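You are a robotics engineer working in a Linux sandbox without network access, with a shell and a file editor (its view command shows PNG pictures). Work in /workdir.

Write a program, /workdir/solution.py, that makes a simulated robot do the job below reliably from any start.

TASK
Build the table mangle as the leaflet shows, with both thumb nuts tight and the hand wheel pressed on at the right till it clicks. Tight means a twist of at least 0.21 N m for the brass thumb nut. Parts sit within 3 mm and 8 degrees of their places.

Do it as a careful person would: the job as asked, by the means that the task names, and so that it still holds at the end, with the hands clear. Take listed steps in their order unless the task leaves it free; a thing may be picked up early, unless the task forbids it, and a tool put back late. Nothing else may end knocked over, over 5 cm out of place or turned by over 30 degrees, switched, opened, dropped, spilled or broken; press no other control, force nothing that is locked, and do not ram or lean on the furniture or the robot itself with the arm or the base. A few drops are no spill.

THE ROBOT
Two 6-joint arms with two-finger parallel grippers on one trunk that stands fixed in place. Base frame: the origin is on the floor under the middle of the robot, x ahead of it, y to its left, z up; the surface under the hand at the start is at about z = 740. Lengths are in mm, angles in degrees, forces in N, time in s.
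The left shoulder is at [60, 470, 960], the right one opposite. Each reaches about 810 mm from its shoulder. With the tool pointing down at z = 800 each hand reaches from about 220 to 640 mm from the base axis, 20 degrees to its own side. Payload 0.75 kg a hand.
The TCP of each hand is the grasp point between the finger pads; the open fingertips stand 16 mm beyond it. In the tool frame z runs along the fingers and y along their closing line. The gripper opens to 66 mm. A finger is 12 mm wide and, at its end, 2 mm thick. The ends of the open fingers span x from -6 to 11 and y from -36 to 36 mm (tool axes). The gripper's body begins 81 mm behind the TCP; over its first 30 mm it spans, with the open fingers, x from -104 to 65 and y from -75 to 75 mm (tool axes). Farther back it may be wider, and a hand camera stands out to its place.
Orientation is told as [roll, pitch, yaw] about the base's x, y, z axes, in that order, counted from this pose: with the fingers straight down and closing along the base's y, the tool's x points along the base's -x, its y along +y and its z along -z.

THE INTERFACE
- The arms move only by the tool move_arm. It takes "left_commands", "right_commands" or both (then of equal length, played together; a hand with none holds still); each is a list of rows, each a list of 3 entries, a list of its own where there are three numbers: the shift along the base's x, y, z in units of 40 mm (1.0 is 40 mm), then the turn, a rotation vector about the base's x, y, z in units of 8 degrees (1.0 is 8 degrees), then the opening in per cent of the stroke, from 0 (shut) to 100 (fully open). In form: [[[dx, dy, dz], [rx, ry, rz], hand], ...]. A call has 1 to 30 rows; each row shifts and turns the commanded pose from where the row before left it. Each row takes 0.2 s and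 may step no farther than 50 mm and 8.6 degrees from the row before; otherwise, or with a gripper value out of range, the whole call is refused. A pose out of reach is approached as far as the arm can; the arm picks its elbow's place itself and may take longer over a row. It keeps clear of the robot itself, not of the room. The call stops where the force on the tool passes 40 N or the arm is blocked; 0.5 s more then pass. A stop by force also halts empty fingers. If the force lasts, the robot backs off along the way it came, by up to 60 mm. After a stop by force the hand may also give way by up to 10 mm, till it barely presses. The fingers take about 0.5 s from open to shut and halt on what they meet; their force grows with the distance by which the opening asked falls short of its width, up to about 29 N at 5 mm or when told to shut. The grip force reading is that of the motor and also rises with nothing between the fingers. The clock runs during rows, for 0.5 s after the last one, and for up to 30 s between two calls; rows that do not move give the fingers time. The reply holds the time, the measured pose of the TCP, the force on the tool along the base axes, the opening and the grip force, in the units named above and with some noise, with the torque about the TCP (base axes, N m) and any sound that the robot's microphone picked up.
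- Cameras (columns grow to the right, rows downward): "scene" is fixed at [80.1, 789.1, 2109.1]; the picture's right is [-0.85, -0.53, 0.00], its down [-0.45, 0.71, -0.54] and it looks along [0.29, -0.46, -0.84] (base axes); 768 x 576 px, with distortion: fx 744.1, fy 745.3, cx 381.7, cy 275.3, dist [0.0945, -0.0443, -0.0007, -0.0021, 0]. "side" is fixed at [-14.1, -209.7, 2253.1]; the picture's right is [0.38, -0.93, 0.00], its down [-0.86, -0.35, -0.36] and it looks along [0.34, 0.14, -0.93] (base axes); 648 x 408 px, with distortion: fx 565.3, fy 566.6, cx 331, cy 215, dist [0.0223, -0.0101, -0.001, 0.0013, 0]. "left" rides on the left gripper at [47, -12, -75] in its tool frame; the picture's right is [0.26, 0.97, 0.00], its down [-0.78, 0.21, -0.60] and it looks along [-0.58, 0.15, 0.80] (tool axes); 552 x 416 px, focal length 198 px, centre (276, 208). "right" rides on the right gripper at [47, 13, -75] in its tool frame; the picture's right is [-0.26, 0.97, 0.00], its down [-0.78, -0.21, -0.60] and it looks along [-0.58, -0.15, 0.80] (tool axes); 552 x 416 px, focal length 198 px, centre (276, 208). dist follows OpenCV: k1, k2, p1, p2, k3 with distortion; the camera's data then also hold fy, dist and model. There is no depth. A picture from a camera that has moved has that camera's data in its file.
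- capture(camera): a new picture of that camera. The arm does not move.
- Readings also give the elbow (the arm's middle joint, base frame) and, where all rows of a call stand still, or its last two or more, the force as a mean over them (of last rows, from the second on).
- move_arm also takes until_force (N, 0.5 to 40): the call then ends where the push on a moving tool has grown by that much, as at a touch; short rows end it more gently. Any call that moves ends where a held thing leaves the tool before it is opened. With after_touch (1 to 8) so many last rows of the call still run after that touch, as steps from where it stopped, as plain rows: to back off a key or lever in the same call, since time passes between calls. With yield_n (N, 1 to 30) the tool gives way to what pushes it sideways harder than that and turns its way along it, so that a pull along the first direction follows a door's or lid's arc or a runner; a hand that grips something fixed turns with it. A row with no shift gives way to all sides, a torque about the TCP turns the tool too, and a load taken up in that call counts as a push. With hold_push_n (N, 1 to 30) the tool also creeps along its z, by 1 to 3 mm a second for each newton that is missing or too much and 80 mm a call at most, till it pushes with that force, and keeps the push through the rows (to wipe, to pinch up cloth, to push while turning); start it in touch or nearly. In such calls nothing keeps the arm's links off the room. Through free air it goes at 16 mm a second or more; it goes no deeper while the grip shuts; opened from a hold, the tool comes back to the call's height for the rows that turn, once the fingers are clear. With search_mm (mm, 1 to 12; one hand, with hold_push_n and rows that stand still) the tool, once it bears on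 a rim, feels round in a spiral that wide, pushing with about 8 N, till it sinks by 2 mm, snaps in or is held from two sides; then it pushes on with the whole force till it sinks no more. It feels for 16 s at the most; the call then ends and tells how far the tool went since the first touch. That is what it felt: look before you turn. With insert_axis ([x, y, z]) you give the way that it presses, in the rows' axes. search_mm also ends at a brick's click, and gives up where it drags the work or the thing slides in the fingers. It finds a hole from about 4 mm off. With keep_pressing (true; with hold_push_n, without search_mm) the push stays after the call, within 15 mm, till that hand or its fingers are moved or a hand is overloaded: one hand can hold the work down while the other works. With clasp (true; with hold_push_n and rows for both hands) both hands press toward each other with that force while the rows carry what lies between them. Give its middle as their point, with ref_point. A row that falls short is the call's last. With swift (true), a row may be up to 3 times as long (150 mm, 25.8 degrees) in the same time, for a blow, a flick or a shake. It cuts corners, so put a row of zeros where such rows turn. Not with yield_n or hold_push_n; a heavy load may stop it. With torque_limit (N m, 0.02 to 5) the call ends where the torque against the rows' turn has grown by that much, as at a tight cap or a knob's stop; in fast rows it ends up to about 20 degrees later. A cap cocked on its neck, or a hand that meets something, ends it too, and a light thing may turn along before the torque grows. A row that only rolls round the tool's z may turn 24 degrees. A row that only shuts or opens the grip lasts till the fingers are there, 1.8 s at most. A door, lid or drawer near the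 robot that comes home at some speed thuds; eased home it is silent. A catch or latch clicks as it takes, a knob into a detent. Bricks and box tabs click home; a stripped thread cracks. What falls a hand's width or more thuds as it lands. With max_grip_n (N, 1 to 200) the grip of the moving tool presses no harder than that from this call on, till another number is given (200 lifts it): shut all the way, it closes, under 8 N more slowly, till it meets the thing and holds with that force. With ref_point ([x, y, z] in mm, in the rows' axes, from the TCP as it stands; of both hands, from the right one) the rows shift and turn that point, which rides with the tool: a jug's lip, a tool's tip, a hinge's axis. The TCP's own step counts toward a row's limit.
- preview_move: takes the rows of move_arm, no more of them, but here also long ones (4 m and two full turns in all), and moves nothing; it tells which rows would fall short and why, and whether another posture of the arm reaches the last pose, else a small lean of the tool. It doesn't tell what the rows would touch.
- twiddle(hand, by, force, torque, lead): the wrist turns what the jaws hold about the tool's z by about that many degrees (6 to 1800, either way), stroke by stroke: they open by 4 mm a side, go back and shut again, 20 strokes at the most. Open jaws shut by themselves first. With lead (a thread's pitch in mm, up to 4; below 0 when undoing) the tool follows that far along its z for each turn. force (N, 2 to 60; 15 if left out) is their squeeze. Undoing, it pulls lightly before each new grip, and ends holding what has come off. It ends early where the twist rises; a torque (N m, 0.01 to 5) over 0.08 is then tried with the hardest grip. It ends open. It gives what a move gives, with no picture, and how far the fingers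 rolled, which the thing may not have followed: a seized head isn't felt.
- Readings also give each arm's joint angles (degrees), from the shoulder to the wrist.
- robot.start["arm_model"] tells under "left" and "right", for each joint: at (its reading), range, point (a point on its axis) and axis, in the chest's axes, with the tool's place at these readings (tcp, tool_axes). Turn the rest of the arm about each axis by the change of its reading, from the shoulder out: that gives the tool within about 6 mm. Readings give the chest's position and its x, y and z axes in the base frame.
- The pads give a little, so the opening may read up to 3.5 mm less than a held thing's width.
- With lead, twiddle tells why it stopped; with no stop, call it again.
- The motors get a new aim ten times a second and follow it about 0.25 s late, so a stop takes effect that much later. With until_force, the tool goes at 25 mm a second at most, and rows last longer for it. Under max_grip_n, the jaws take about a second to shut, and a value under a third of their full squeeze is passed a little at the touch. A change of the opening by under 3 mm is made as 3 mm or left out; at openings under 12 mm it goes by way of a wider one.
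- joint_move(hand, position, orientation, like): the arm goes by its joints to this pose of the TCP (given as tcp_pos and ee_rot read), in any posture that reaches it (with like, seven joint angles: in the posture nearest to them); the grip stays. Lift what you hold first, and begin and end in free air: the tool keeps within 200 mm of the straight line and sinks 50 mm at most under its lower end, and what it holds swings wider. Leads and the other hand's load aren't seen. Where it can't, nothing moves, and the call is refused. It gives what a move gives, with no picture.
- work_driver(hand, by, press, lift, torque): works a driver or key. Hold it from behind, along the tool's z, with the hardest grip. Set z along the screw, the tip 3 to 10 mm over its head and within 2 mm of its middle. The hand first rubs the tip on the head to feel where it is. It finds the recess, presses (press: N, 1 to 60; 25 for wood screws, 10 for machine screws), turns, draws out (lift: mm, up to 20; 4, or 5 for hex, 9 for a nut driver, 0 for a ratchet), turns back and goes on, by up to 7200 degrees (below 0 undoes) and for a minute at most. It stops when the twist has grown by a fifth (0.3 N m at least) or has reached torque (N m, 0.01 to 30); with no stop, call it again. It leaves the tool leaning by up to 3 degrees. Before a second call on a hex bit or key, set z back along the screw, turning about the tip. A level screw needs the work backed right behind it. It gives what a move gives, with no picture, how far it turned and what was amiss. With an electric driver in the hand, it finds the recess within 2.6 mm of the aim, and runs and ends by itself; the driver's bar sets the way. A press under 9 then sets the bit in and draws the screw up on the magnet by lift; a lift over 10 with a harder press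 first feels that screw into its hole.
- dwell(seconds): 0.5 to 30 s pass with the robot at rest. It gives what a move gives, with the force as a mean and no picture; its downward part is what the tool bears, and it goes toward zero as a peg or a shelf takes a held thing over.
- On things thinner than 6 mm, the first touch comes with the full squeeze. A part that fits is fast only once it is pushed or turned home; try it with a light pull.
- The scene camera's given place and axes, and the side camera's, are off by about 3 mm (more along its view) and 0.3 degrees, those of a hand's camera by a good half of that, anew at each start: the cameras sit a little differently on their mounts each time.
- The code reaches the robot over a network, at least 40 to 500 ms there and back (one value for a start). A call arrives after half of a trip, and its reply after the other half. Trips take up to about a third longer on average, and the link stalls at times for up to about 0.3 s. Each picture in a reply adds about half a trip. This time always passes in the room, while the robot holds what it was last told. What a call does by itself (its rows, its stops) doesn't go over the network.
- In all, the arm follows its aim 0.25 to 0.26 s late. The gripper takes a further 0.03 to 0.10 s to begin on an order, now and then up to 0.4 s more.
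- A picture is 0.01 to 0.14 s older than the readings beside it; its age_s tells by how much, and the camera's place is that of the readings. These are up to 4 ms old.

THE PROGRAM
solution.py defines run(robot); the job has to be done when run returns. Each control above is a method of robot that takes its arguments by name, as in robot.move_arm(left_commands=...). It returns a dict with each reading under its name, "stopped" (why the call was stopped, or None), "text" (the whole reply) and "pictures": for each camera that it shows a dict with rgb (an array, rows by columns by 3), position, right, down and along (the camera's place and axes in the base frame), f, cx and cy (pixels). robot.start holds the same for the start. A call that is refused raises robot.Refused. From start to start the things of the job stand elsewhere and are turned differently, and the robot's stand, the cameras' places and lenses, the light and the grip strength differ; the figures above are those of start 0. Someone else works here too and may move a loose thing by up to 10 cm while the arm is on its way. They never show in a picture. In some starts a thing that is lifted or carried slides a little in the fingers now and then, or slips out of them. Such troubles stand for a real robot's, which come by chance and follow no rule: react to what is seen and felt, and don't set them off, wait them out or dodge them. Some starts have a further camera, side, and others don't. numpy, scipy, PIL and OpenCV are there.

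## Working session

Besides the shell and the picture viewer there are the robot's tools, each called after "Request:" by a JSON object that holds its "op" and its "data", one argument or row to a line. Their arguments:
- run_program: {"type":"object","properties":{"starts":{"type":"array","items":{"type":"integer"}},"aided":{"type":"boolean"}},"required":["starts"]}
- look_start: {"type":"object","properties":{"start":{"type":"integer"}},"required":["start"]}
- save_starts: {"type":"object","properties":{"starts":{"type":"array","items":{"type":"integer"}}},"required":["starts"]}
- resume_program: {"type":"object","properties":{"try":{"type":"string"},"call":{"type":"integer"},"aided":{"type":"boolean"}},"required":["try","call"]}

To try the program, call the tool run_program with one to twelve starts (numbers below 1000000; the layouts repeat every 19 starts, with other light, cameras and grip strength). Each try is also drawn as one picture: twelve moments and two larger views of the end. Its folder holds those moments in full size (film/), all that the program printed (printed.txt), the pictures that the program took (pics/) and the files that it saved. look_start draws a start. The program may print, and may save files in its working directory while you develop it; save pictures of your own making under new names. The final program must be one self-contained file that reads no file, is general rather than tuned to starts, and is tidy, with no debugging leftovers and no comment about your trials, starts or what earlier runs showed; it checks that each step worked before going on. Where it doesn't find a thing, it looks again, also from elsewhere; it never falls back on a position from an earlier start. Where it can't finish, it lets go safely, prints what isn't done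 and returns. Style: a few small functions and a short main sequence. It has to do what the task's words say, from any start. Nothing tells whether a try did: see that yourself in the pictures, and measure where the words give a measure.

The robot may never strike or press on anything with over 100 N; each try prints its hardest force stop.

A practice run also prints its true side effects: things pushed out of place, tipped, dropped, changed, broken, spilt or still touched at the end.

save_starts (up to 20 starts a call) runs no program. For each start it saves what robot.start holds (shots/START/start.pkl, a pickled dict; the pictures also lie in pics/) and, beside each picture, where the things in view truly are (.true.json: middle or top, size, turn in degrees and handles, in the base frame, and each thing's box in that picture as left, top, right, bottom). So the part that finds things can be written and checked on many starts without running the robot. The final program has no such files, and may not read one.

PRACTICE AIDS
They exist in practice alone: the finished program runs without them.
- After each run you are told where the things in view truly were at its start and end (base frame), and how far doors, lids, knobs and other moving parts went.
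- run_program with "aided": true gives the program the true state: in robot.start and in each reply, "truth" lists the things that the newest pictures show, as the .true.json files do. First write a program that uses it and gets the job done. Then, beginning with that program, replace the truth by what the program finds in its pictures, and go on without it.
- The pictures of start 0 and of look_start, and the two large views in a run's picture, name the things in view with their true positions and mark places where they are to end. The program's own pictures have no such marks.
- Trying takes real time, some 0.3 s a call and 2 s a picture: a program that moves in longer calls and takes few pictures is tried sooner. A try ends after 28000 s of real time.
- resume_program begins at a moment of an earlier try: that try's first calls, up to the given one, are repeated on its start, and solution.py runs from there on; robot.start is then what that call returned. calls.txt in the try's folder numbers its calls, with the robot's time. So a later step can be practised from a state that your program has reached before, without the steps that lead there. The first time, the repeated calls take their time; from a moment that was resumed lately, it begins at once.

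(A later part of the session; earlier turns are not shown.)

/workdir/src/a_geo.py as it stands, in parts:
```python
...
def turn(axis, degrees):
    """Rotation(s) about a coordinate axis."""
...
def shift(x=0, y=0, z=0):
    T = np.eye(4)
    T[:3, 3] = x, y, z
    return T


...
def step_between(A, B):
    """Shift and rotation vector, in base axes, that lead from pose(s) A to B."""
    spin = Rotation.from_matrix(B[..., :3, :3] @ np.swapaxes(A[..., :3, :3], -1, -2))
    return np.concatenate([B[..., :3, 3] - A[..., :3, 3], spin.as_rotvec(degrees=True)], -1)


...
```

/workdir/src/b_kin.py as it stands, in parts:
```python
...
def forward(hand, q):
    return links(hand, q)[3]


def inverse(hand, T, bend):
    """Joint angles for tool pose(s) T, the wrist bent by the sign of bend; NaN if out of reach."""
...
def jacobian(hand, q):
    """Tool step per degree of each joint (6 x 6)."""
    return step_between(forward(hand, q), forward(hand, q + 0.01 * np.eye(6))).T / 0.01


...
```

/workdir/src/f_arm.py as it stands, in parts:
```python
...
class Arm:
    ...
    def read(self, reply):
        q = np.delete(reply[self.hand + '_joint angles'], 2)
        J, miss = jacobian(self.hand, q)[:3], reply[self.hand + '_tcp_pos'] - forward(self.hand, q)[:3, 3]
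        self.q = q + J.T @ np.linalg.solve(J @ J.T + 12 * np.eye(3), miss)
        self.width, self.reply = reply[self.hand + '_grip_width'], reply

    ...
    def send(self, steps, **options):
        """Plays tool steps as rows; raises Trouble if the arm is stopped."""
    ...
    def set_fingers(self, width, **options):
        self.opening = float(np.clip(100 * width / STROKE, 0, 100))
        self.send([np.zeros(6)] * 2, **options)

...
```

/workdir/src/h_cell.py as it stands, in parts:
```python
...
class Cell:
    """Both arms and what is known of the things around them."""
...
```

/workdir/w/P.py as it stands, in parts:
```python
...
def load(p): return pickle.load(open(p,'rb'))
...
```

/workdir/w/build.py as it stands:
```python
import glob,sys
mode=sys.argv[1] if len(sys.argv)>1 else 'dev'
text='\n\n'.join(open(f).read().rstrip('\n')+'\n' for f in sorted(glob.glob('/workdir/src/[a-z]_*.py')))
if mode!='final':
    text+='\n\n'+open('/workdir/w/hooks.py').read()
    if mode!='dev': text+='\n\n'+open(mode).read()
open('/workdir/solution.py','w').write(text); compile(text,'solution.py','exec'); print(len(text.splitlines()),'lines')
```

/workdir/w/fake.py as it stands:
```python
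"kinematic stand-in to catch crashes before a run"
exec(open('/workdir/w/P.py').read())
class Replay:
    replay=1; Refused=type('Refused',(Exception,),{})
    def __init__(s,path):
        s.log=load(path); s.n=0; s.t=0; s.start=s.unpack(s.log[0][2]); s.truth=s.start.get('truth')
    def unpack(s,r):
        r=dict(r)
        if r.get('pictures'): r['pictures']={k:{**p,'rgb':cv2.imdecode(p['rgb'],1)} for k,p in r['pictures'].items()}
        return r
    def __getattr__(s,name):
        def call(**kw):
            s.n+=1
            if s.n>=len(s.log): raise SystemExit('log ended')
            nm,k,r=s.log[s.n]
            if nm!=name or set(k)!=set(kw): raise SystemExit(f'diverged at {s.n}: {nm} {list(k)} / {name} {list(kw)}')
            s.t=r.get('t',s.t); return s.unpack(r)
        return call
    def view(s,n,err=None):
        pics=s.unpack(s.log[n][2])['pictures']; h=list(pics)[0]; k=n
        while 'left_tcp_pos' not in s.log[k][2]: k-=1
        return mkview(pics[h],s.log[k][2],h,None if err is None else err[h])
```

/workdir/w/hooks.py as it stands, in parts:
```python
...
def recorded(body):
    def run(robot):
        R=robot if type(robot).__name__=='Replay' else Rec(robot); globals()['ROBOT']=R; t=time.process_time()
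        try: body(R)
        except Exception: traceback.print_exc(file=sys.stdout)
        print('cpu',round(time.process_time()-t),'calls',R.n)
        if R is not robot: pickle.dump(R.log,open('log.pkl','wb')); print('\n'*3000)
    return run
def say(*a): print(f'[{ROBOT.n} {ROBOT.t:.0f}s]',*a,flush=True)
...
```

```bash
cd /workdir && grep -v '^$' runs/017_start20/printed.txt | cut -c1-220 | head -60
```

```text
[1 2s] A- dt 1.5 mv [-34.08   0.49 -28.12  17.11 -32.61 -53.8 ] left [ 0.19 -0.25 -1.03 -0.1  -0.55  0.1 ] xyz [  1.5    0.89 -11.83] 
[2 2s] A+ dt 0.9 mv [3.27 4.27 2.48 2.39 2.89 2.9 ] left [-0.08 -0.52  0.5   0.51 -0.44  0.2 ] xyz [ 1.4  -0.02 -2.99] 
[3 3s] A- dt 0.8 mv [-3.28 -2.55 -3.22 -2.19 -2.44 -2.7 ] left [ 0.2  -1.97 -0.29 -0.3  -1.   -0.1 ] xyz [  9.2   -2.21 -24.03] 
[4 4s] A+ dt 0.9 mv [3.3  2.3  3.81 2.4  1.91 2.6 ] left [-0.1  -0.27 -0.1   0.3   0.09  0.3 ] xyz [ 1.2  -0.52 -3.49] 
[5 5s] A- dt 0.9 mv [-3.21 -2.59 -3.28 -2.4  -2.38 -2.5 ] left [ 0.11 -1.68 -0.82 -0.3  -0.53 -0.2 ] xyz [  8.5   -2.61 -23.93] 
[6 6s] A+ dt 0.9 mv [3.12 2.49 3.39 2.51 2.3  2.3 ] left [-0.01 -0.16 -0.21  0.2   0.17  0.5 ] xyz [ 1.1   0.18 -2.99] 
[7 7s] step dt 0.8 mv [ 0.11  0.26  0.18 -0.09  0.26  0.7 ] left [-0.03 -0.32 -0.29  0.39  0.01 -0.1 ] xyz [ 1.71  0.25 -5.69] 
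[8 7s] step dt 0.7 mv [-0.02  0.06 -0.02  0.6   0.   -0.3 ] left [ 0.09 -0.27 -0.17 -0.11  0.11  0.3 ] xyz [ 1.62  0.12 -3.59] 
[9 8s] step dt 0.8 mv [ 0.14  0.2   0.02 -0.22  0.31  0.3 ] left [ 0.05 -0.37 -0.09  0.21 -0.1   0.1 ] xyz [ 1.75  0.58 -4.79] 
[10 9s] step dt 0.8 mv [0.04 0.2  0.23 0.01 0.22 0.4 ] left [ 0.11 -0.47 -0.22  0.31 -0.22 -0.2 ] xyz [ 2.09  1.24 -7.2 ] 
[11 10s] step dt 0.8 mv [ 0.13 -0.02  0.1   0.01 -0.1   0.1 ] left [ 0.08 -0.36 -0.21  0.4  -0.03 -0.2 ] xyz [ 2.04  1.3  -5.61] 
[12 11s] step dt 0.8 mv [ 0.08  0.01  0.2   0.49 -0.1  -0.2 ] left [ 0.1  -0.27 -0.32  0.    0.17  0.1 ] xyz [ 1.69  0.56 -4.62] 
[13 11s] back dt 0.8 mv [-0.01  0.14 -0.06  0.09  0.32  0.  ] left [ 0.01 -0.51 -0.36 -0.19 -0.25  0.  ] xyz [ 0.94 -0.9  -8.21] 
[14 12s] back dt 0.8 mv [-0.14 -0.02 -0.13 -0.21  0.08 -0.2 ] left [-0.05 -0.69 -0.43 -0.18 -0.53  0.  ] xyz [  0.75  -1.62 -11.19] 
[15 13s] back dt 0.8 mv [-0.05 -0.02 -0.01 -0.59 -0.3   0.  ] left [-0.19 -0.86 -0.62  0.2  -0.43 -0.2 ] xyz [  1.51  -2.25 -14.49] 
[16 14s] back dt 0.8 mv [-0.28  0.04 -0.37 -0.5  -0.29 -0.2 ] left [-0.11 -1.1  -0.45  0.5  -0.35 -0.2 ] xyz [  3.6   -1.19 -15.79] 
[17 15s] back dt 0.8 mv [-0.28  0.   -0.15  0.21 -0.05 -0.4 ] left [-0.03 -1.31 -0.5   0.09 -0.5  -0.  ] xyz [  4.14  -1.85 -18.11] 
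[18 15s] back dt 0.8 mv [-0.15  0.01 -0.16 -0.02 -0.67 -0.2 ] left [-0.08 -1.51 -0.54 -0.09 -0.03  0.  ] xyz [  5.71  -3.11 -19.13] 
[19 16s] back dt 0.8 mv [-0.18 -0.01 -0.41 -0.09  0.39 -0.2 ] left [-0.1  -1.71 -0.32 -0.2  -0.62 -0.  ] xyz [  5.13  -3.79 -20.86] 
[20 17s] back dt 0.8 mv [-0.19 -0.01 -0.04 -0.39 -0.33  0.  ] left [-0.11 -1.9  -0.49 -0.   -0.49 -0.2 ] xyz [  6.59  -3.78 -23.8 ] 
[21 18s] back dt 0.8 mv [-0.15 -0.25  0.01 -0.31 -0.37 -0.3 ] left [-0.16 -1.84 -0.7   0.11 -0.32 -0.1 ] xyz [  6.68  -3.78 -24.54] 
[22 19s] back dt 0.8 mv [-0.15 -0.08 -0.32 -0.38 -0.12  0.  ] left [-0.21 -1.96 -0.58  0.29 -0.4  -0.3 ] xyz [  7.32  -4.09 -25.2 ] 
[23 19s] back dt 0.8 mv [-0.4  -0.22 -0.18  0.1   0.03 -0.7 ] left [-0.01 -1.95 -0.6  -0.   -0.62  0.2 ] xyz [  7.3   -2.91 -25.56] 
[24 20s] back dt 0.7 mv [-0.19 -0.21 -0.    0.   -0.39  0.  ] left [-0.02 -1.94 -0.8  -0.21 -0.43 -0.  ] xyz [  7.53  -3.54 -26.22] 
[25 21s] back dt 0.8 mv [-0.03 -0.05 -0.69 -0.51 -0.01  0.1 ] left [-0.18 -2.08 -0.31  0.11 -0.62 -0.3 ] xyz [  7.79  -4.48 -24.8 ] 
[26 22s] back dt 0.8 mv [-0.42 -0.32  0.01 -0.01 -0.28 -0.7 ] left [ 0.04 -1.96 -0.53 -0.09 -0.54  0.2 ] xyz [  8.2   -2.72 -24.88] 
[27 23s] B dt 1.0 mv [5.34 4.28 5.88 4.72 4.19 4.8 ] left [-0.2  -0.15 -0.3   0.3   0.37  0.5 ] xyz [ 0.34 -1.16 -3.23] 
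[28 24s] A- dt 0.8 mv [-3.3  -2.48 -3.1  -2.5  -2.51 -2.4 ] left [ 0.1  -1.67 -1.2  -0.2  -0.12 -0.1 ] xyz [  6.    -1.82 -25.69] 
[29 24s] B dt 0.9 mv [3.11 2.71 2.53 2.4  3.12 2.8 ] left [-0.01 -0.38  0.27  0.4  -0.24  0.1 ] xyz [ 1.14  0.44 -2.83] 
[30 25s] A- dt 0.9 mv [-3.15 -2.51 -2.93 -2.51 -2.73 -2.7 ] left [ 0.14 -1.87 -0.8  -0.09 -0.51 -0.2 ] xyz [  6.4   -1.42 -25.79] 
[31 26s] zero [ 0.03 -0.02 -0.17 -0.09  0.04  0.  ]
[32 37s] dwell [-0.01  0.   -0.   -0.   -0.01  0.  ]
[33 38s] [50, 25, 19, 20, 90, 0] dt 1.5 mv [ 30.24   9.7  -38.03  -0.08  30.58   0.1 ] left [-0.13 -1.56  1.41  0.09 -1.12 -0.3 ] xyz [ 1.85 -3.57 -8.78] 
[34 39s] [50, 25, 19, 20, 90, 0] dt 0.8 mv [-0.05  0.    0.49  0.08 -0.22 -0.2 ] left [-0.08 -1.56  0.92  0.   -0.9  -0.1 ] xyz [  2.85  -4.47 -11.08] 
[35 40s] [50, 20, 25, 20, 90, 0] dt 0.9 mv [-0.   -4.48  6.2  -0.1  -0.62 -0.3 ] left [-0.08 -2.08  0.72  0.11 -0.28  0.2 ] xyz [  6.48  -8.25 -14.83] 
[36 41s] [50, 25, 30, 20, 90, 0] dt 0.9 mv [-0.01  3.37  5.61  0.1   0.03  0.  ] left [-0.07 -0.45  0.12  0.01 -0.31  0.2 ] xyz [ 0.22 -1.11 -4.09] 
[37 42s] [50, 20, 25, 20, 90, 0] dt 0.9 mv [-0.05 -3.54 -5.08 -0.19  0.29  0.5 ] left [-0.02 -1.91  0.19  0.19 -0.6  -0.3 ] xyz [  6.38  -6.95 -17.43] 
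[38 44s] [50, -30, 110, 20, 30, 0] dt 2.5 mv [  0.01 -50.92  85.09  -0.1  -60.2    0.  ] left [-0.03 -0.99  0.1   0.29 -0.41 -0.3 ] xyz [ 2.62 -3.38 -7.23] 
[39 45s] [50, -25, 115, 20, 30, 0] dt 0.9 mv [ 0.1   4.05  5.   -0.   -0.19 -0.2 ] left [-0.13 -0.04  0.1   0.29 -0.22 -0.1 ] xyz [-0.7  -0.22 -0.22] 
[40 46s] [50, -30, 110, 20, 30, 0] dt 0.9 mv [ 0.05 -4.18 -3.82 -0.72  0.03  0.7 ] left [-0.18 -0.86 -1.08  1.01 -0.25 -0.8 ] xyz [  2.22  -2.28 -16.33] 
cpu 0 calls 40
```

```bash
cd /workdir && cat w/p_drive.py w/rp.py; grep -v '^$' runs/015_start20/printed.txt | cut -c1-200 | sed -n 16,110p
```

```text
_d=Arm.drive
def drive(self,path,learn=True,**o):
    q0,w0=self.q.copy(),self.wound.copy(); _d(self,path,learn,**o)
    with np.printoptions(precision=2): say('   drive',self.hand[0],len(path),'q',np.round(self.q),'asked',path[-1]-q0,'left',path[-1]-self.q,'wound',self.wound,'F',self.reply[self.hand+'_ft_force'])
Arm.drive=drive
"replay a run with its own solution.py; usage: rp.py run [patchfile]"
import sys,os,pickle,cv2,types
run_dir='/workdir/runs/'+sys.argv[1]; os.makedirs('/tmp/rp',exist_ok=True); os.chdir('/tmp/rp')
exec(compile(open(run_dir+'/solution.py').read(),'solution.py','exec'))
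_f=open('/workdir/w/fake.py').read(); load=lambda p:pickle.load(open(p,'rb')); exec(_f[_f.index('class Replay'):])
if len(sys.argv)>2: exec(open('/workdir/'+sys.argv[2]).read())
run(Replay(run_dir+'/log.pkl'))
[66 174s] == SNAP 0
[66 174s] ===== drip pan 0
[66 174s] take:r c1.4 w1 t54 az73v L27 z-2
[71 212s] loose drip pan right 0.57 242 [-0.3  0.5  1.4 -0.  -0.3 -0.4] sd [0.3 0.5 0.2 0.2 0.2 0.2]
[72 214s] settle [-1.8  0.6 -1.1  0.2  0.1 -0.2]
[73 215s] glide [ 0.7  0.   1.6  0.2  0.1 -0.2]
[74 215s] loose drip pan right 0.51 190 [ 0.2  0.4 -0.  -0.  -0.   0.3] sd [0.3 0.2 0.2 0.1 0.1 0.2]
[75 216s] settle [0.5 0.2 1.  0.2 0.2 0.1]
[76 218s] width 2.2 1.2 32.7 [ 0.8 -0.1  1.4  0.1  0.1  0.1]
[78 219s] held drip pan right 0.48 96 [-0.7 -1.2  0.  -1.1  1.  -0.3] sd [0.2 0.3 0.4 0.2 0.5 0.2]
[78 219s] pass:r c1.0 w1 t80 az44v L24 z266 >pass:l c0.5 w1 t23 az10v L35 z266
[81 227s] held drip pan right 0.62 125 [ 0.  -0.3  0.8  0.   0.2  0.4] sd [0.2 0.2 0.4 0.2 0.4 0.2]
[85 236s] loose drip pan left 0.00 0 [0. 0. 0. 0. 0. 0.] sd [2.5 2.5 2.5 1.2 1.2 1.2]
the drip pan was not where it had been
[85 236s] pass:r c0.9 w1 t81 az31v L36 z297 >pass:l c0.4 w1 t33 az-19v L50 z297
[88 243s] held drip pan right 0.58 123 [0.3 0.2 2.2 1.9 1.6 0.4] sd [0.2 0.2 0.4 0.2 0.5 0.2]
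[91 249s] loose drip pan left 0.55 142 [-0.6  1.1 -0.4  0.1 -0.5  0.8] sd [0.8 0.7 0.4 0.5 0.6 0.4]
[92 250s] settle [-1.4  1.3 -3.7  0.5  0.1 -0.5]
[93 251s] glide [ 0.5 -0.7 -0.8  0.   0.1  0.1]
[94 251s] loose drip pan left 0.51 129 [-0.2  0.3  0.6 -0.  -0.1  0.2] sd [0.6 0.6 0.3 0.3 0.4 0.2]
[95 252s] settle [ 1.1  0.4 -0.5  0.1  0.   0.1]
[96 254s] width 2.2 1.2 33.6 [ 0.4  0.7 -0.9  0.3  0.1  0.1]
[101 267s] held drip pan left 0.58 77 [-0.1  0.5  0.7  0.3  0.3 -0.2] sd [3.  0.1 0.5 0.3 0.6 0.2]
[101 267s] put:l c2.2 w1 t17 az-20^ L19 z18
[104 275s] held drip pan left 0.65 90 [ 0.2  0.1 -2.  -3.2 -1.1 -0.1] sd [3.  0.1 0.5 0.3 0.5 0.2]
[104 275s] frame  left 0.77 129 [ 0.1  0.5  0.2 -0.  -0.1  0. ] sd [0.7 0.6 0.8 0.1 0.2 0.1]
[107 280s] held drip pan left 0.63 86 [ 0.1  0.1 -0.5 -0.3  0.2 -0. ] sd [1.5 0.1 0.4 0.3 0.5 0.2]
[107 280s] frame  left 0.66 23 [ 0.3  0.3 -0.  -0.   0.   0. ] sd [0.7 0.6 0.9 0.3 0.2 0.2]
[114 285s] settle [-2.7 -1.3 -0.5 -0.1  0.5  0. ]
[115 287s] enter 14 [-3.1 -1.3 -2.6  0.5  0.7 -0.4] [-0.7, 2.4, 0.1]
[116 288s] enter 15.0 [-2.5 -1.2 -2.1  0.3  0.6 -0.2] [-1.5, 2.0, 1.4]
[120 292s] frame  left 0.76 70 [ 0.2  0.5  0.1 -0.1 -0.1 -0.1] sd [0.5 0.6 0.5 0.2 0.2 0.1]
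[120 292s] seat drip pan left 0.66 105 [-0.6 -0.  -0.9 -0.2  1.6  0. ] sd [0.3 2.  0.6 0.8 0.4 0.4]
[120 292s] seated True
[120 292s] == SNAP 1
[120 292s] ===== bearing -1
[120 292s] take:l c1.0 w25 t54 az19v L30 z-1
[124 305s] loose bearing left 0.73 69 [ 0.5  2.3 -0.4 -0.  -0.   0.1] sd [0.4 1.1 1.2 0.4 0.4 0.6]
[127 308s] settle [ 0.9 -3.  -1.2 -0.6 -0.3  0.1]
[128 310s] glide [ 1.2  0.   1.6 -0.4 -0.5  0.2]
[129 310s] loose bearing left 0.70 187 [ 1.1 -1.2  0.3 -0.   0.  -1. ] sd [0.5 0.2 0.1 0.2 0.2 0.4]
[130 311s] settle [-0.1  0.3  0.2 -0.1 -0.2 -0.1]
[131 312s] width 24.4 25 33.1 [-0.   0.6  1.   0.1 -0.2  0. ]
[133 314s] held bearing left 0.78 167 [-0.3  0.7  0.7  0.6  2.9  0.2] sd [0.3 0.1 0.5 0.5 0.4 0.5]
[133 314s] put:l c1.0 w25 t57 az0v L11 z49
[137 335s] held bearing left 0.79 169 [ 0.4  0.1  0.2 -0.4 -0.2  0.4] sd [0.3 0.1 0.5 0.5 0.4 0.4]
[137 335s] frame  left 0.67 144 [ 0.2  0.4 -0.5 -0.   0.1  0.1] sd [0.2 0.4 0.5 0.1 0.1 0.1]
[141 338s] held bearing left 0.73 159 [-0.5 -0.1  0.   0.1  0.2 -0.2] sd [0.3 0.1 0.5 0.4 0.5 0.5]
[141 338s] frame  left 0.70 157 [ 0.1  0.  -0.4 -0.1 -0.1 -0. ] sd [0.2 0.4 0.5 0.1 0.1 0.1]
[146 342s] settle [ 0.4 -0.2  0.4  0.1  0.1 -0.1]
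[147 344s] enter 14 [-2.5 -1.1 -5.9  0.1  0.8  0. ] [1.5, -0.3, 2.9]
[148 348s] enter 14 [-2.3 -0.6 -1.8 -0.1  0.2 -0. ] [6.0, -5.4, -2.2]
[149 351s] enter 122.5 [-2.8 -0.8 -7.1  0.4  0.9  0.1] [3.3, -1.8, 3.5]
[150 356s] enter 122.5 [-2.5 -0.9 -4.8 -0.   0.9  0.3] [10.8, -8.8, -2.9]
[151 360s] enter 122.5 [-2.3 -1.  -1.9 -0.2  0.8  0.2] [10.2, -8.6, -2.4]
[155 364s] frame  left 0.66 299 [ 0.1 -0.1  0.   0.1  0.  -0.1] sd [0.3 0.4 0.4 0.2 0.1 0.1]
[155 364s] seat bearing left 0.85 120 [ 1.7  0.7 -0.6  0.9  0.8 -0.3] sd [1.1 0.1 0.4 0.5 1.3 0.3]
[155 364s] seated True
[155 364s] == SNAP 2
[155 364s] ===== bearing 1
[155 364s] take:l c1.0 w25 t54 az11v L22 z-0
no free way for the left arm
[156 367s] take:l c1.0 w25 t54 az11v L22 z-0
no free way for the left arm
[157 370s] take:l c1.0 w25 t54 az11v L22 z-0
no free way for the left arm
Traceback (most recent call last):
  File "solution.py", line 1494, in run
    try: body(R)
         ~~~~^^^
  File "solution.py", line 1546, in job
    part=pick_part(c,name,side); mount(c,part,*fn(c)); say('seated',part.seated); part.seated=True
                                 ~~~~~^^^^^^^^^^^^^^^
  File "solution.py", line 1442, in mount
    line_up(cell, part, move)
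                        ^^^^
UnboundLocalError: cannot access local variable 'move' where it is not associated with a value
cpu 56 calls 158
```

```bash
cd /workdir && time python w/rp.py 015_start20 w/p_drive.py 2>&1 | grep -E '^\[(10[4-9]|11[0-6]|13[7-9]|14[0-9]|15[0-5]) ' | cut -c1-260
```

```text
[104 275s] held drip pan left 0.65 90 [ 0.2  0.1 -2.  -3.2 -1.1 -0.1] sd [3.  0.1 0.5 0.3 0.5 0.2]
[104 275s] frame  left 0.77 129 [ 0.1  0.5  0.2 -0.  -0.1  0. ] sd [0.7 0.6 0.8 0.1 0.2 0.1]
[105 276s]    drive l 1 q [ 39.  29.  99. -10.  34. 133.] asked [-0.   -0.32  1.04 -1.47 -4.27  0.75] left [ 0.17 -0.16  0.42 -0.18 -0.19  0.15] wound [-0.01 -0.83  0.44 -0.29 -0.38  0.22] F [3.5, -2.2, -1.5]
[106 280s]    drive l 14 q [ 32.  46.  76.  -5.  40. 121.] asked [ -7.05  16.14 -23.25   4.87   5.57 -11.37] left [-0.03 -0.19 -0.38 -0.23 -0.14  0.13] wound [-0.09  0.78 -0.33  0.18  0.28 -0.12] F [-2.4, 2.8, -0.2]
[107 280s] held drip pan left 0.63 86 [ 0.1  0.1 -0.5 -0.3  0.2 -0. ] sd [1.5 0.1 0.4 0.3 0.5 0.2]
[107 280s] frame  left 0.66 23 [ 0.3  0.3 -0.  -0.   0.   0. ] sd [0.7 0.6 0.9 0.3 0.2 0.2]
[108 281s]    drive l 1 q [ 32.  46.  76.  -6.  39. 122.] asked [-0.17  0.42 -1.17 -0.57 -0.13  0.23] left [ 0.11  0.11 -0.34  0.13  0.49 -0.07] wound [-0.04  0.85 -0.45 -0.14 -0.05  0.1 ] F [-2.8, 2.6, -0.4]
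[109 281s]    drive l 1 q [ 32.  46.  75.  -6.  40. 122.] asked [ 0.14  0.13 -0.36  0.    0.5   0.07] left [ 0.04  0.05 -0.15  0.3   0.   -0.43] wound [ 0.11  0.83 -0.36  0.08  0.3  -0.15] F [-2.3, 3.1, -0.2]
[110 282s]    drive l 1 q [ 32.  46.  75.  -6.  40. 122.] asked [ 0.07  0.07 -0.21  0.19  0.1  -0.3 ] left [ 0.1   0.05 -0.13 -0.1  -0.01 -0.  ] wound [ 0.15  0.81 -0.36  0.13  0.29 -0.14] F [-2.2, 2.8, 0.0]
[111 283s]    drive l 1 q [ 32.  46.  75.  -6.  40. 122.] asked [ 0.08  0.05 -0.16 -0.02  0.03 -0.1 ] left [ 0.13 -0.08 -0.04 -0.02  0.05  0.1 ] wound [ 0.14  0.74 -0.29  0.04  0.19 -0.06] F [-3.3, 4.0, 0.3]
[112 284s]    drive l 1 q [ 32.  46.  75.  -6.  40. 121.] asked [ 0.13 -0.08 -0.06  0.01  0.07  0.06] left [ 0.14 -0.1   0.13 -0.09 -0.16  0.16] wound [ 0.18 -0.77 -0.05 -0.01  0.17  0.22] F [1.5, 1.1, -2.8]
[113 285s]    drive l 1 q [ 32.  46.  75.  -6.  40. 121.] asked [ 0.13 -0.08  0.08 -0.06 -0.1   0.12] left [ 0.13 -0.08  0.08 -0.06 -0.1   0.12] wound [ 0.18 -0.76  0.31 -0.24 -0.35  0.23] F [0.2, 0.1, -1.3]
[114 285s]    drive l 1 q [ 32.  46.  75.  -7.  39. 122.] asked [ 0.13 -0.08  0.08 -0.06 -0.1   0.12] left [ 0.17 -0.06  0.05  0.45  0.4  -0.08] wound [ 0.2  -0.76  0.29  0.16  0.02  0.07] F [2.2, 0.3, -1.9]
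[114 285s] settle [-2.7 -1.3 -0.5 -0.1  0.5  0. ]
[115 287s]    drive l 4 q [ 32.  47.  75.  -7.  37. 122.] asked [ 0.18  1.48  0.1   0.14 -1.2   0.31] left [ 0.23  0.5  -0.34  0.23  0.67 -0.39] wound [ 0.32  1.3  -0.12  0.43  0.37 -0.25] F [-0.7, 2.4, 0.1]
[115 287s] enter 14 [-3.1 -1.3 -2.6  0.5  0.7 -0.4] [-0.7, 2.4, 0.1]
[116 288s]    drive l 2 q [ 32.  47.  75.  -6.  38. 122.] asked [ 0.23  0.62 -0.34  0.21  0.56 -0.36] left [ 0.22  0.58 -0.3   0.1   0.39 -0.06] wound [ 0.3   1.38 -0.56  0.31  0.69 -0.2 ] F [-1.5, 2.0, 1.4]
[116 288s] enter 15.0 [-2.5 -1.2 -2.1  0.3  0.6 -0.2] [-1.5, 2.0, 1.4]
[137 335s] held bearing left 0.79 169 [ 0.4  0.1  0.2 -0.4 -0.2  0.4] sd [0.3 0.1 0.5 0.5 0.4 0.4]
[137 335s] frame  left 0.67 144 [ 0.2  0.4 -0.5 -0.   0.1  0.1] sd [0.2 0.4 0.5 0.1 0.1 0.1]
[138 336s]    drive l 1 q [ 49.  45.  59. -56.  50.  74.] asked [ 0.07 -1.32  0.94 -0.05 -0.08 -0.07] left [ 0.06 -0.75  0.39 -0.14  0.27  0.53] wound [ 0.09 -1.05  0.45 -0.07 -0.17  0.12] F [3.1, -3.7, -0.6]
[139 337s]    drive l 1 q [ 49.  45.  59. -56.  50.  74.] asked [ 0.02 -0.84  0.53 -0.11  0.11  0.49] left [ 0.06 -0.01  0.02 -0.11  0.09  0.39] wound [ 0.09 -0.8   0.27 -0.24  0.31  0.4 ] F [4.3, -4.5, -1.2]
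[140 338s]    drive l 2 q [ 50.  45.  61. -58.  49.  77.] asked [ 0.04  0.55  1.33 -1.61 -1.08  2.59] left [-0.09  0.58 -0.46  0.3   0.32 -0.31] wound [ 0.06  1.02 -0.07 -0.02 -0.13 -0.08] F [0.4, -0.7, 0.7]
[141 338s] held bearing left 0.73 159 [-0.5 -0.1  0.   0.1  0.2 -0.2] sd [0.3 0.1 0.5 0.4 0.5 0.5]
[141 338s] frame  left 0.70 157 [ 0.1  0.  -0.4 -0.1 -0.1 -0. ] sd [0.2 0.4 0.5 0.1 0.1 0.1]
[142 339s]    drive l 1 q [ 50.  45.  62. -59.  49.  78.] asked [ 0.    0.73  0.2  -0.59 -0.01  0.63] left [ 0.01  0.27 -0.42  0.3   0.1  -0.37] wound [ 0.03  0.96 -0.07  0.01 -0.08 -0.14] F [-0.7, 0.2, 0.7]
[143 340s]    drive l 1 q [ 50.  45.  62. -59.  49.  78.] asked [ 0.03  0.26 -0.29 -0.01  0.03 -0.02] left [ 0.01  0.07 -0.38 -0.11 -0.05  0.18] wound [ 0.07  0.84 -0.46 -0.03  0.01  0.06] F [-1.3, 2.4, 0.7]
[144 340s]    drive l 1 q [ 50.  45.  62. -59.  49.  78.] asked [ 0.01  0.09 -0.42 -0.06 -0.01  0.12] left [-0.08  0.08 -0.34  0.24 -0.03 -0.08] wound [ 0.01  0.84 -0.54 -0.01 -0.02  0.07] F [-2.7, 3.5, -0.2]
[145 341s]    drive l 1 q [ 50.  45.  62. -59.  49.  78.] asked [-0.07  0.08 -0.31  0.17 -0.03 -0.01] left [-0.05  0.01 -0.19 -0.12 -0.03 -0.01] wound [-0.11  0.8  -0.42  0.1  -0.04  0.03] F [-2.3, 3.1, 0.6]
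[146 342s]    drive l 1 q [ 50.  45.  62. -59.  49.  79.] asked [-0.05  0.02 -0.23 -0.07  0.   -0.06] left [-0.05  0.03 -0.22  0.34  0.01 -0.56] wound [-0.11  0.43 -0.43  0.08 -0.01 -0.45] F [-0.4, 0.8, 0.4]
[146 342s] settle [ 0.4 -0.2  0.4  0.1  0.1 -0.1]
[147 344s]    drive l 4 q [ 49.  46.  62. -61.  48.  80.] asked [-0.05  1.08  0.58 -1.13 -0.87  1.62] left [ 0.15  0.39 -0.05  0.76  0.1  -0.28] wound [ 0.06  1.19  0.21  0.56 -0.2  -0.14] F [1.5, -0.3, 2.9]
[147 344s] enter 14 [-2.5 -1.1 -5.9  0.1  0.8  0. ] [1.5, -0.3, 2.9]
[148 348s]    drive l 18 q [ 49.  46.  62. -60.  48.  80.] asked [ 0.15  0.39 -0.05  0.76  0.1  -0.28] left [ 0.16 -0.13  0.46  0.06 -0.09  0.32] wound [ 0.25 -0.93  0.72 -0.14  0.21  0.46] F [6.0, -5.4, -2.2]
[148 348s] enter 14 [-2.3 -0.6 -1.8 -0.1  0.2 -0. ] [6.0, -5.4, -2.2]
[149 351s]    drive l 14 q [ 49.  56.  64. -72.  43.  96.] asked [  0.14  10.71   1.62 -11.14  -4.77  16.05] left [ 0.21  1.12 -0.7   0.94  0.21 -0.55] wound [ 0.3   1.91 -0.96  0.74 -0.08 -0.41] F [3.3, -1.8, 3.5]
[149 351s] enter 122.5 [-2.8 -0.8 -7.1  0.4  0.9  0.1] [3.3, -1.8, 3.5]
[150 356s]    drive l 18 q [ 49.  56.  64. -73.  43.  96.] asked [ 0.21  1.12 -0.7   0.94  0.21 -0.55] left [ 0.16  0.82 -0.59  1.14  0.13 -0.45] wound [ 0.25  0.02 -0.33  0.94  0.42 -0.31] F [10.8, -8.8, -2.9]
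[150 356s] enter 122.5 [-2.5 -0.9 -4.8 -0.   0.9  0.3] [10.8, -8.8, -2.9]
[151 360s]    drive l 18 q [ 49.  57.  64. -73.  43.  96.] asked [ 0.16  0.82 -0.59  1.14  0.13 -0.45] left [ 0.12  0.42 -0.4   1.24  0.01 -0.55] wound [ 0.2  -0.37 -0.14  1.04  0.3  -0.41] F [10.2, -8.6, -2.4]
[151 360s] enter 122.5 [-2.3 -1.  -1.9 -0.2  0.8  0.2] [10.2, -8.6, -2.4]
[152 360s]    drive l 1 q [ 50.  57.  64. -74.  43.  98.] asked [0. 0. 0. 0. 0. 0.] left [-0.04 -0.01 -0.29  1.    0.02 -1.1 ] wound [ 0.   -0.19 -0.36  1.1   0.16 -1.17] F [8.0, -6.8, -3.5]
[154 364s]    drive l 6 q [ 52.  50.  73. -76.  45. 102.] asked [ 2.88 -6.45  8.71 -1.4   1.82  4.05] left [-0.05  0.13 -0.2   0.5  -0.17 -0.25] wound [ 0.09 -0.79  0.21 -0.11  0.28  0.07] F [2.5, -3.8, -1.8]
[155 364s] frame  left 0.66 299 [ 0.1 -0.1  0.   0.1  0.  -0.1] sd [0.3 0.4 0.4 0.2 0.1 0.1]
[155 364s] seat bearing left 0.85 120 [ 1.7  0.7 -0.6  0.9  0.8 -0.3] sd [1.1 0.1 0.4 0.5 1.3 0.3]
[155 364s] seated True
[155 364s] == SNAP 2
[155 364s] ===== bearing 1
[155 364s] take:l c1.0 w25 t54 az11v L22 z-0
real	0m48.676s
user	0m50.811s
sys	0m0.399s
```

```bash
cd /workdir
cat > w/kfit.py <<'EOF'
import pickle,sys
exec(open('/workdir/src/a_geo.py').read()); exec(open('/workdir/src/b_kin.py').read())
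np.set_printoptions(precision=2,suppress=True,linewidth=200)
L=pickle.load(open('/workdir/runs/017_start20/log.pkl','rb'))
rows=[]
for name,kw,r in L:
    if name!='joint_move': continue
    aim=np.delete(kw['like'],2); q=np.delete(r['left_joint angles'],2)
    J=jacobian('left',q); tau=J[:3].T@np.array(r['left_ft_force'])*57.3/1000+J[3:].T@np.array(r['left_wrist_torque'])
    rows.append(np.r_[aim-q,tau]); 
R=np.array(rows)[1:30]
print(R)
for j in range(6):
    p=np.polyfit(R[:,j],R[:,6+j],1); print(j,p,'Nm/rad',p[0]*57.3,np.corrcoef(R[:,j],R[:,6+j])[0,1])
EOF
python w/kfit.py
```

```text
[[-0.1  -0.6   0.5   0.5  -0.4   0.2  -0.16 -1.18 -0.77  0.03 -0.23 -0.01]
 [ 0.2  -2.   -0.3  -0.3  -1.   -0.1  -0.15  0.8   0.67 -0.09  0.3   0.04]
 [-0.1  -0.3  -0.1   0.3   0.1   0.3  -0.07 -0.03 -0.11 -0.04 -0.12 -0.  ]
 [ 0.1  -1.7  -0.8  -0.3  -0.5  -0.2  -0.21  0.32  0.2  -0.08  0.07 -0.01]
 [ 0.   -0.2  -0.2   0.2   0.2   0.5   0.2  -0.25 -0.33  0.08 -0.21 -0.02]
 [ 0.   -0.3  -0.3   0.4   0.   -0.1  -0.38 -0.81 -0.73 -0.01 -0.3   0.  ]
 [ 0.1  -0.3  -0.2  -0.1   0.1   0.3  -0.23 -0.51 -0.48 -0.02 -0.24 -0.02]
 [ 0.   -0.4  -0.1   0.2  -0.1   0.1  -0.33 -0.77 -0.6   0.   -0.24  0.02]
 [ 0.1  -0.5  -0.2   0.3  -0.2  -0.2  -0.16  0.32  0.6  -0.11  0.37  0.01]
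 [ 0.1  -0.4  -0.2   0.4   0.   -0.2  -0.32 -0.36 -0.25 -0.07 -0.04  0.01]
 [ 0.1  -0.3  -0.3   0.    0.2   0.1  -0.54 -0.35 -0.47 -0.11 -0.33  0.  ]
 [ 0.   -0.5  -0.3  -0.2  -0.2   0.    0.62 -0.08  0.32  0.1   0.34 -0.04]
 [-0.1  -0.7  -0.4  -0.2  -0.5   0.    0.27  0.54  1.13 -0.04  0.79  0.01]
 [-0.2  -0.9  -0.6   0.2  -0.4  -0.2   0.4   0.84  1.23 -0.05  0.77 -0.02]
 [-0.1  -1.1  -0.4   0.5  -0.3  -0.2  -0.46 -0.41 -0.3  -0.07 -0.09  0.01]
 [ 0.   -1.3  -0.5   0.1  -0.5  -0.    0.19  0.11 -0.02  0.01 -0.05 -0.04]
 [-0.1  -1.5  -0.5  -0.1   0.    0.   -0.84  0.2  -0.58 -0.15 -0.63  0.02]
 [-0.1  -1.7  -0.3  -0.2  -0.6  -0.   -0.24  0.26  0.49 -0.1   0.29  0.02]
 [-0.1  -1.9  -0.5   0.   -0.5  -0.2  -0.01  0.4   0.03  0.01 -0.19  0.01]
 [-0.2  -1.9  -0.7   0.1  -0.3  -0.1  -0.47  1.48  0.65 -0.22 -0.01 -0.01]
 [-0.2  -2.   -0.6   0.3  -0.4  -0.3   0.03  0.37 -0.   -0.01 -0.13 -0.01]
 [ 0.   -2.   -0.6   0.   -0.6   0.2  -0.28  0.91  0.43 -0.14  0.05 -0.02]
 [ 0.   -2.   -0.8  -0.2  -0.4  -0.   -0.11  0.99  0.59 -0.12  0.11  0.01]
 [-0.2  -2.1  -0.3   0.1  -0.6  -0.3  -0.19  0.82  0.72 -0.13  0.26  0.  ]
 [ 0.   -2.   -0.5  -0.1  -0.5   0.2  -0.04  0.35  0.01 -0.02 -0.11 -0.01]
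 [-0.2  -0.2  -0.3   0.3   0.4   0.5  -0.16 -0.11 -0.02 -0.07 -0.01 -0.01]
 [ 0.1  -1.7  -1.2  -0.2  -0.1  -0.1  -0.1   0.44  0.21 -0.07  0.04 -0.05]
 [ 0.   -0.4   0.3   0.4  -0.2   0.1   0.25 -0.06 -0.25  0.07 -0.21 -0.02]
 [ 0.1  -1.9  -0.8  -0.1  -0.5  -0.2   0.4   0.64  0.3   0.1   0.03  0.01]]
0 [ 0.   -0.11] Nm/rad 0.09566979295744511 0.0006010357970311928
1 [-0.6  -0.51] Nm/rad -34.37132318897977 -0.7289874359314108
2 [-0.71 -0.18] Nm/rad -40.57110708756478 -0.4402870376637329
3 [ 0.05 -0.05] Nm/rad 2.967705860177445 0.16352732617306753
4 [-0.47 -0.11] Nm/rad -26.738139845276876 -0.46994661039835783
5 [-0.02 -0.  ] Nm/rad -1.3204043302599098 -0.2527798045933186
```

```bash
cd /workdir && cat > w/t4.py <<'EOF'
def job(robot):
    c=Cell(robot); a=c.arms['left']; np.set_printoptions(precision=2); D=[]
    def jm(q):
        q=np.array(q,float); T=forward('left',q); R=T[:3,:3]@inv(turn(Y,180)[:3,:3])
        a.read(robot.joint_move(hand='left',position=T[:3,3].tolist(),orientation=Rotation.from_matrix(R).as_euler('xyz',degrees=True).tolist(),like=np.insert(q,2,0).tolist()))
    a.set_fingers(0)
    for az,tilt in ((10,40),(-50,35)):
        T0=shift(372,135,790)@turn(Z,az)@turn(Y,180-tilt)
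        jm(inverse('left',shift(z=150)@T0,1)); jm(inverse('left',T0,1)); aim=T0
        for d in [(0,0,-30),(0,0,-40),(0,0,-50),(0,0,-60),(0,0,-70),(0,0,-80),(8,0,-80),(16,0,-80),(0,0,-80),(-8,0,-80),(-16,0,-80),(0,0,-80),(0,8,-80),(0,16,-80),(0,0,-80),(0,-8,-80),(0,-16,-80),(0,0,-80),(0,0,-70),(0,0,-60),(0,0,-50),(0,0,-30),(0,0,0)]:
            new=shift(*d)@T0; s=step_between(aim,new); aim=new
            try: a.send([s/2,s/2,0*s,0*s,0*s])
            except Trouble as e: say(e); break
            r=a.reply; qa=inverse('left',aim,1); F=np.array(r.get('left_mean force',r['left_ft_force'])); M=np.array(r['left_wrist_torque'])
            J=jacobian('left',a.q); tau=J[:3].T@F*.0573+J[3:].T@M
            D.append((qa,a.q,F,M,tau)); say(d,'xyz',np.array(r['left_tcp_pos'])-T0[:3,3],'lag',qa-a.q,'F',F,'M',M,'tau',tau)
        jm(inverse('left',shift(z=150)@T0,1))
    pickle.dump(D,open('D.pkl','wb'))
run=recorded(job)
EOF
python w/build.py w/t4.py
```

```text
1556 lines
```

Request:
{"op": "run_program", "data": {
  "starts": [20]
}}

```text
start 20: the program ran to its end; ended at 22 s after 12 calls; force stops 2, the hardest at 50 N; side effects: none; picture: runs/018_start20/film.png
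truly, at the start (base frame, mm): drip pan middle [412.0, -161.0, 752.0], turned -107.0 degrees; wooden bearing middle [413.0, 309.0, 753.0], turned -79.0 degrees; pressure block middle [469.0, 88.0, 754.0], turned -125.0 degrees; rubber buffer middle [412.0, 21.0, 752.0], turned -70.0 degrees; wooden bearing middle [423.0, 239.0, 753.0], turned -70.0 degrees; pressure block middle [463.0, 170.0, 754.0], turned -108.0 degrees; rubber buffer middle [471.0, -40.0, 752.0], turned -72.0 degrees; grey roller middle [694.0, 465.0, 768.0], turned -152.0 degrees; cream roller middle [612.0, 438.0, 768.0], turned 28.0 degrees; top bar middle [491.0, 451.0, 753.0], turned -91.0 degrees; feed board middle [385.0, 477.0, 746.0], turned -81.0 degrees; brass thumb nut middle [562.0, -89.0, 748.0], turned -70.0 degrees; brass thumb nut middle [502.0, -142.0, 748.0], turned -125.0 degrees; hand wheel middle [596.0, -208.0, 757.0], turned -103.0 degrees
truly, at the end (base frame, mm): drip pan middle [412.0, -161.0, 752.0], turned -107.0 degrees; wooden bearing middle [413.0, 309.0, 753.0], turned -79.0 degrees; pressure block middle [469.0, 88.0, 754.0], turned -125.0 degrees; rubber buffer middle [412.0, 21.0, 752.0], turned -70.0 degrees; wooden bearing middle [423.0, 239.0, 753.0], turned -70.0 degrees; pressure block middle [463.0, 170.0, 754.0], turned -108.0 degrees; rubber buffer middle [471.0, -40.0, 752.0], turned -72.0 degrees; grey roller middle [694.0, 465.0, 768.0], turned -152.0 degrees; cream roller middle [612.0, 438.0, 768.0], turned 28.0 degrees; top bar middle [491.0, 451.0, 753.0], turned -91.0 degrees; feed board middle [385.0, 477.0, 746.0], turned -81.0 degrees; brass thumb nut middle [562.0, -89.0, 748.0], turned -70.0 degrees; brass thumb nut middle [502.0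, -142.0, 748.0], turned -125.0 degrees; hand wheel middle [596.0, -208.0, 757.0], turned -103.0 degrees
```

```bash
cd /workdir && grep -v '^$' runs/018_start20/printed.txt | cut -d']' -f2- | cut -c1-220 | head -60
```

```text
 (0, 0, -30) xyz [ -2.    4.9 -32.2] lag [ 0.02 -0.12 -0.31 -0.76 -0.51  0.42] F [-4.13  4.9   7.5 ] M [0.04 0.11 0.03] tau [-0.19 -1.92  1.07  0.27  1.18 -0.02]
 (0, 0, -40) xyz [ -1.9   4.8 -32.4] lag [-0.29  1.14 -0.63 -1.01 -1.6   1.1 ] F [-13.77  14.49  28.49] M [0.21 0.25 0.03] tau [ 0.02 -8.22  2.22  0.41  4.01 -0.14]
 the left arm was stopped: stopped in row 2 (left hand): the force on the tool passed its limit at 50 N (the readings are from after the stop); the commanded pose is now the measured one
 (0, 0, -30) xyz [ -1.8   2.5 -29.8] lag [-0.04  0.35 -0.21  0.54  0.92 -0.62] F [-6.6   6.99 12.24] M [0.26 0.12 0.04] tau [-0.01 -3.37  1.31 -0.03 -0.46 -0.01]
 the left arm was stopped: stopped in row 3 (left hand): the force on the tool passed its limit at 48 N (the readings are from after the stop); the commanded pose is now the measured one
cpu 0 calls 12
```

```bash
cd /workdir && cat > w/t4.py <<'EOF'
def job(robot):
    c=Cell(robot); a=c.arms['left']; np.set_printoptions(precision=2); D=[]; E=[]
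    def jm(q):
        q=np.array(q,float); T=forward('left',q); R=T[:3,:3]@inv(turn(Y,180)[:3,:3])
        a.read(robot.joint_move(hand='left',position=T[:3,3].tolist(),orientation=Rotation.from_matrix(R).as_euler('xyz',degrees=True).tolist(),like=np.insert(q,2,0).tolist()))
    def rows(q0,q1,n):
        P=forward('left',np.linspace(q0,q1,n+1)); a.send(list(step_between(P[:-1],P[1:]))+[np.zeros(6)]*2)
    a.set_fingers(0)
    for az,tilt in ((10,40),):
        T0=shift(372,135,790)@turn(Z,az)@turn(Y,180-tilt)
        jm(inverse('left',shift(z=150)@T0,1)); jm(inverse('left',T0,1)); aim=T0
        for d in [(0,0,-20),(0,0,-24),(0,0,-27),(0,0,-29),(0,0,-31),(0,0,-33),(0,0,-35),(0,0,-35),(2,0,-35),(4,0,-35),(0,0,-35),(-2,0,-35),(-4,0,-35),(0,0,-35),(0,2,-35),(0,4,-35),(0,0,-35),(0,-2,-35),(0,-4,-35),(0,0,-35),(0,0,-33),(0,0,-30),(0,0,-27),(0,0,-24),(0,0,-20),(0,0,-16),(0,0,-12),(0,0,-8),(0,0,0)]:
            new=shift(*d)@T0; s=step_between(aim,new); aim=new
            try: a.send([s/2,s/2,0*s,0*s,0*s])
            except Trouble as e: say(e); break
            r=a.reply; qa=inverse('left',aim,1); F=np.array(r.get('left_mean force',r['left_ft_force'])); M=np.array(r['left_wrist_torque'])
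            J=jacobian('left',a.q); tau=J[:3].T@F*.0573+J[3:].T@M
            D.append((qa,a.q,F,M,tau)); say(d,'xyz',np.array(r['left_tcp_pos'])-T0[:3,3],'lag',qa-a.q,'F',F.round(),'tau',tau)
        jm(inverse('left',shift(z=150)@T0,1))
    s=np.array([1.5,3,2.5,2,2,2])
    for q in ([60,-30,110,20,40,0],[60,0,80,20,60,0],[60,20,60,-60,50,70],[60,35,55,-70,45,70],[60,45,35,-20,20,70],[60,45,35,160,60,70],[60,30,40,0,100,70],[60,30,85,0,-30,70]):
        q=np.array(q,float); jm(q-s); L=[]
        for u,v in ((-1,0),(0,1),(1,0),(0,-1),(-1,0),(0,1),(1,0)):
            rows(q+u*s,q+v*s,3); L.append(q+v*s-a.q)
        L=np.array(L); up=L[[0,1,4,5]].mean(0); dn=L[[2,3,6]].mean(0); E.append((q,L))
        say(q,'band',(up-dn)/2,'mid',(up+dn)/2,'dz',jacobian('left',q)[2],'sd',L[[0,1,4,5]].std(0))
    pickle.dump((D,E),open('D.pkl','wb'))
run=recorded(job)
EOF
python w/build.py w/t4.py; python - <<'EOF'
exec(open('/workdir/src/a_geo.py').read()); exec(open('/workdir/src/b_kin.py').read())
for q in ([60,-30,110,20,40,0],[60,0,80,20,60,0],[60,20,60,-60,50,70],[60,35,55,-70,45,70],[60,45,35,-20,20,70],[60,45,35,160,60,70],[60,30,40,0,100,70],[60,30,85,0,-30,70]): print(forward('left',np.array(q,float))[:3,3].round())
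EOF
```

```text
1565 lines
[ 206.  128. 1210.]
[ 250.   23. 1169.]
[ 472.   22. 1220.]
[ 506.  -37. 1123.]
[ 453. -164. 1151.]
[ 319.  -97. 1359.]
[ 319.   21. 1096.]
[ 396. -113. 1080.]
```

```bash
cd /workdir && sed -i 's/\[60,/[5,/g' w/t4.py && python w/build.py w/t4.py
```

```text
1565 lines
```

Request:
{"op": "run_program", "data": {
  "starts": [20]
}}

```text
start 20: the program ran to its end; ended at 147 s after 90 calls; force stops 0; side effects: none; picture: runs/019_start20/film.png
truly, at the start (base frame, mm): drip pan middle [412.0, -161.0, 752.0], turned -107.0 degrees; wooden bearing middle [413.0, 309.0, 753.0], turned -79.0 degrees; pressure block middle [469.0, 88.0, 754.0], turned -125.0 degrees; rubber buffer middle [412.0, 21.0, 752.0], turned -70.0 degrees; wooden bearing middle [423.0, 239.0, 753.0], turned -70.0 degrees; pressure block middle [463.0, 170.0, 754.0], turned -108.0 degrees; rubber buffer middle [471.0, -40.0, 752.0], turned -72.0 degrees; grey roller middle [694.0, 465.0, 768.0], turned -152.0 degrees; cream roller middle [612.0, 438.0, 768.0], turned 28.0 degrees; top bar middle [491.0, 451.0, 753.0], turned -91.0 degrees; feed board middle [385.0, 477.0, 746.0], turned -81.0 degrees; brass thumb nut middle [562.0, -89.0, 748.0], turned -70.0 degrees; brass thumb nut middle [502.0, -142.0, 748.0], turned -125.0 degrees; hand wheel middle [596.0, -208.0, 757.0], turned -103.0 degrees
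truly, at the end (base frame, mm): drip pan middle [412.0, -161.0, 752.0], turned -107.0 degrees; wooden bearing middle [413.0, 309.0, 753.0], turned -79.0 degrees; pressure block middle [469.0, 88.0, 754.0], turned -125.0 degrees; rubber buffer middle [412.0, 21.0, 752.0], turned -70.0 degrees; wooden bearing middle [423.0, 239.0, 753.0], turned -70.0 degrees; pressure block middle [463.0, 170.0, 754.0], turned -108.0 degrees; rubber buffer middle [471.0, -40.0, 752.0], turned -72.0 degrees; grey roller middle [694.0, 465.0, 768.0], turned -152.0 degrees; cream roller middle [612.0, 438.0, 768.0], turned 28.0 degrees; top bar middle [491.0, 451.0, 753.0], turned -91.0 degrees; feed board middle [385.0, 477.0, 746.0], turned -81.0 degrees; brass thumb nut middle [562.0, -89.0, 748.0], turned -70.0 degrees; brass thumb nut middle [502.0, -142.0, 748.0], turned -125.0 degrees; hand wheel middle [596.0, -208.0, 757.0], turned -103.0 degrees; roller rest middle [650.0, 458.0, 748.0], turned -62.0 degrees
```

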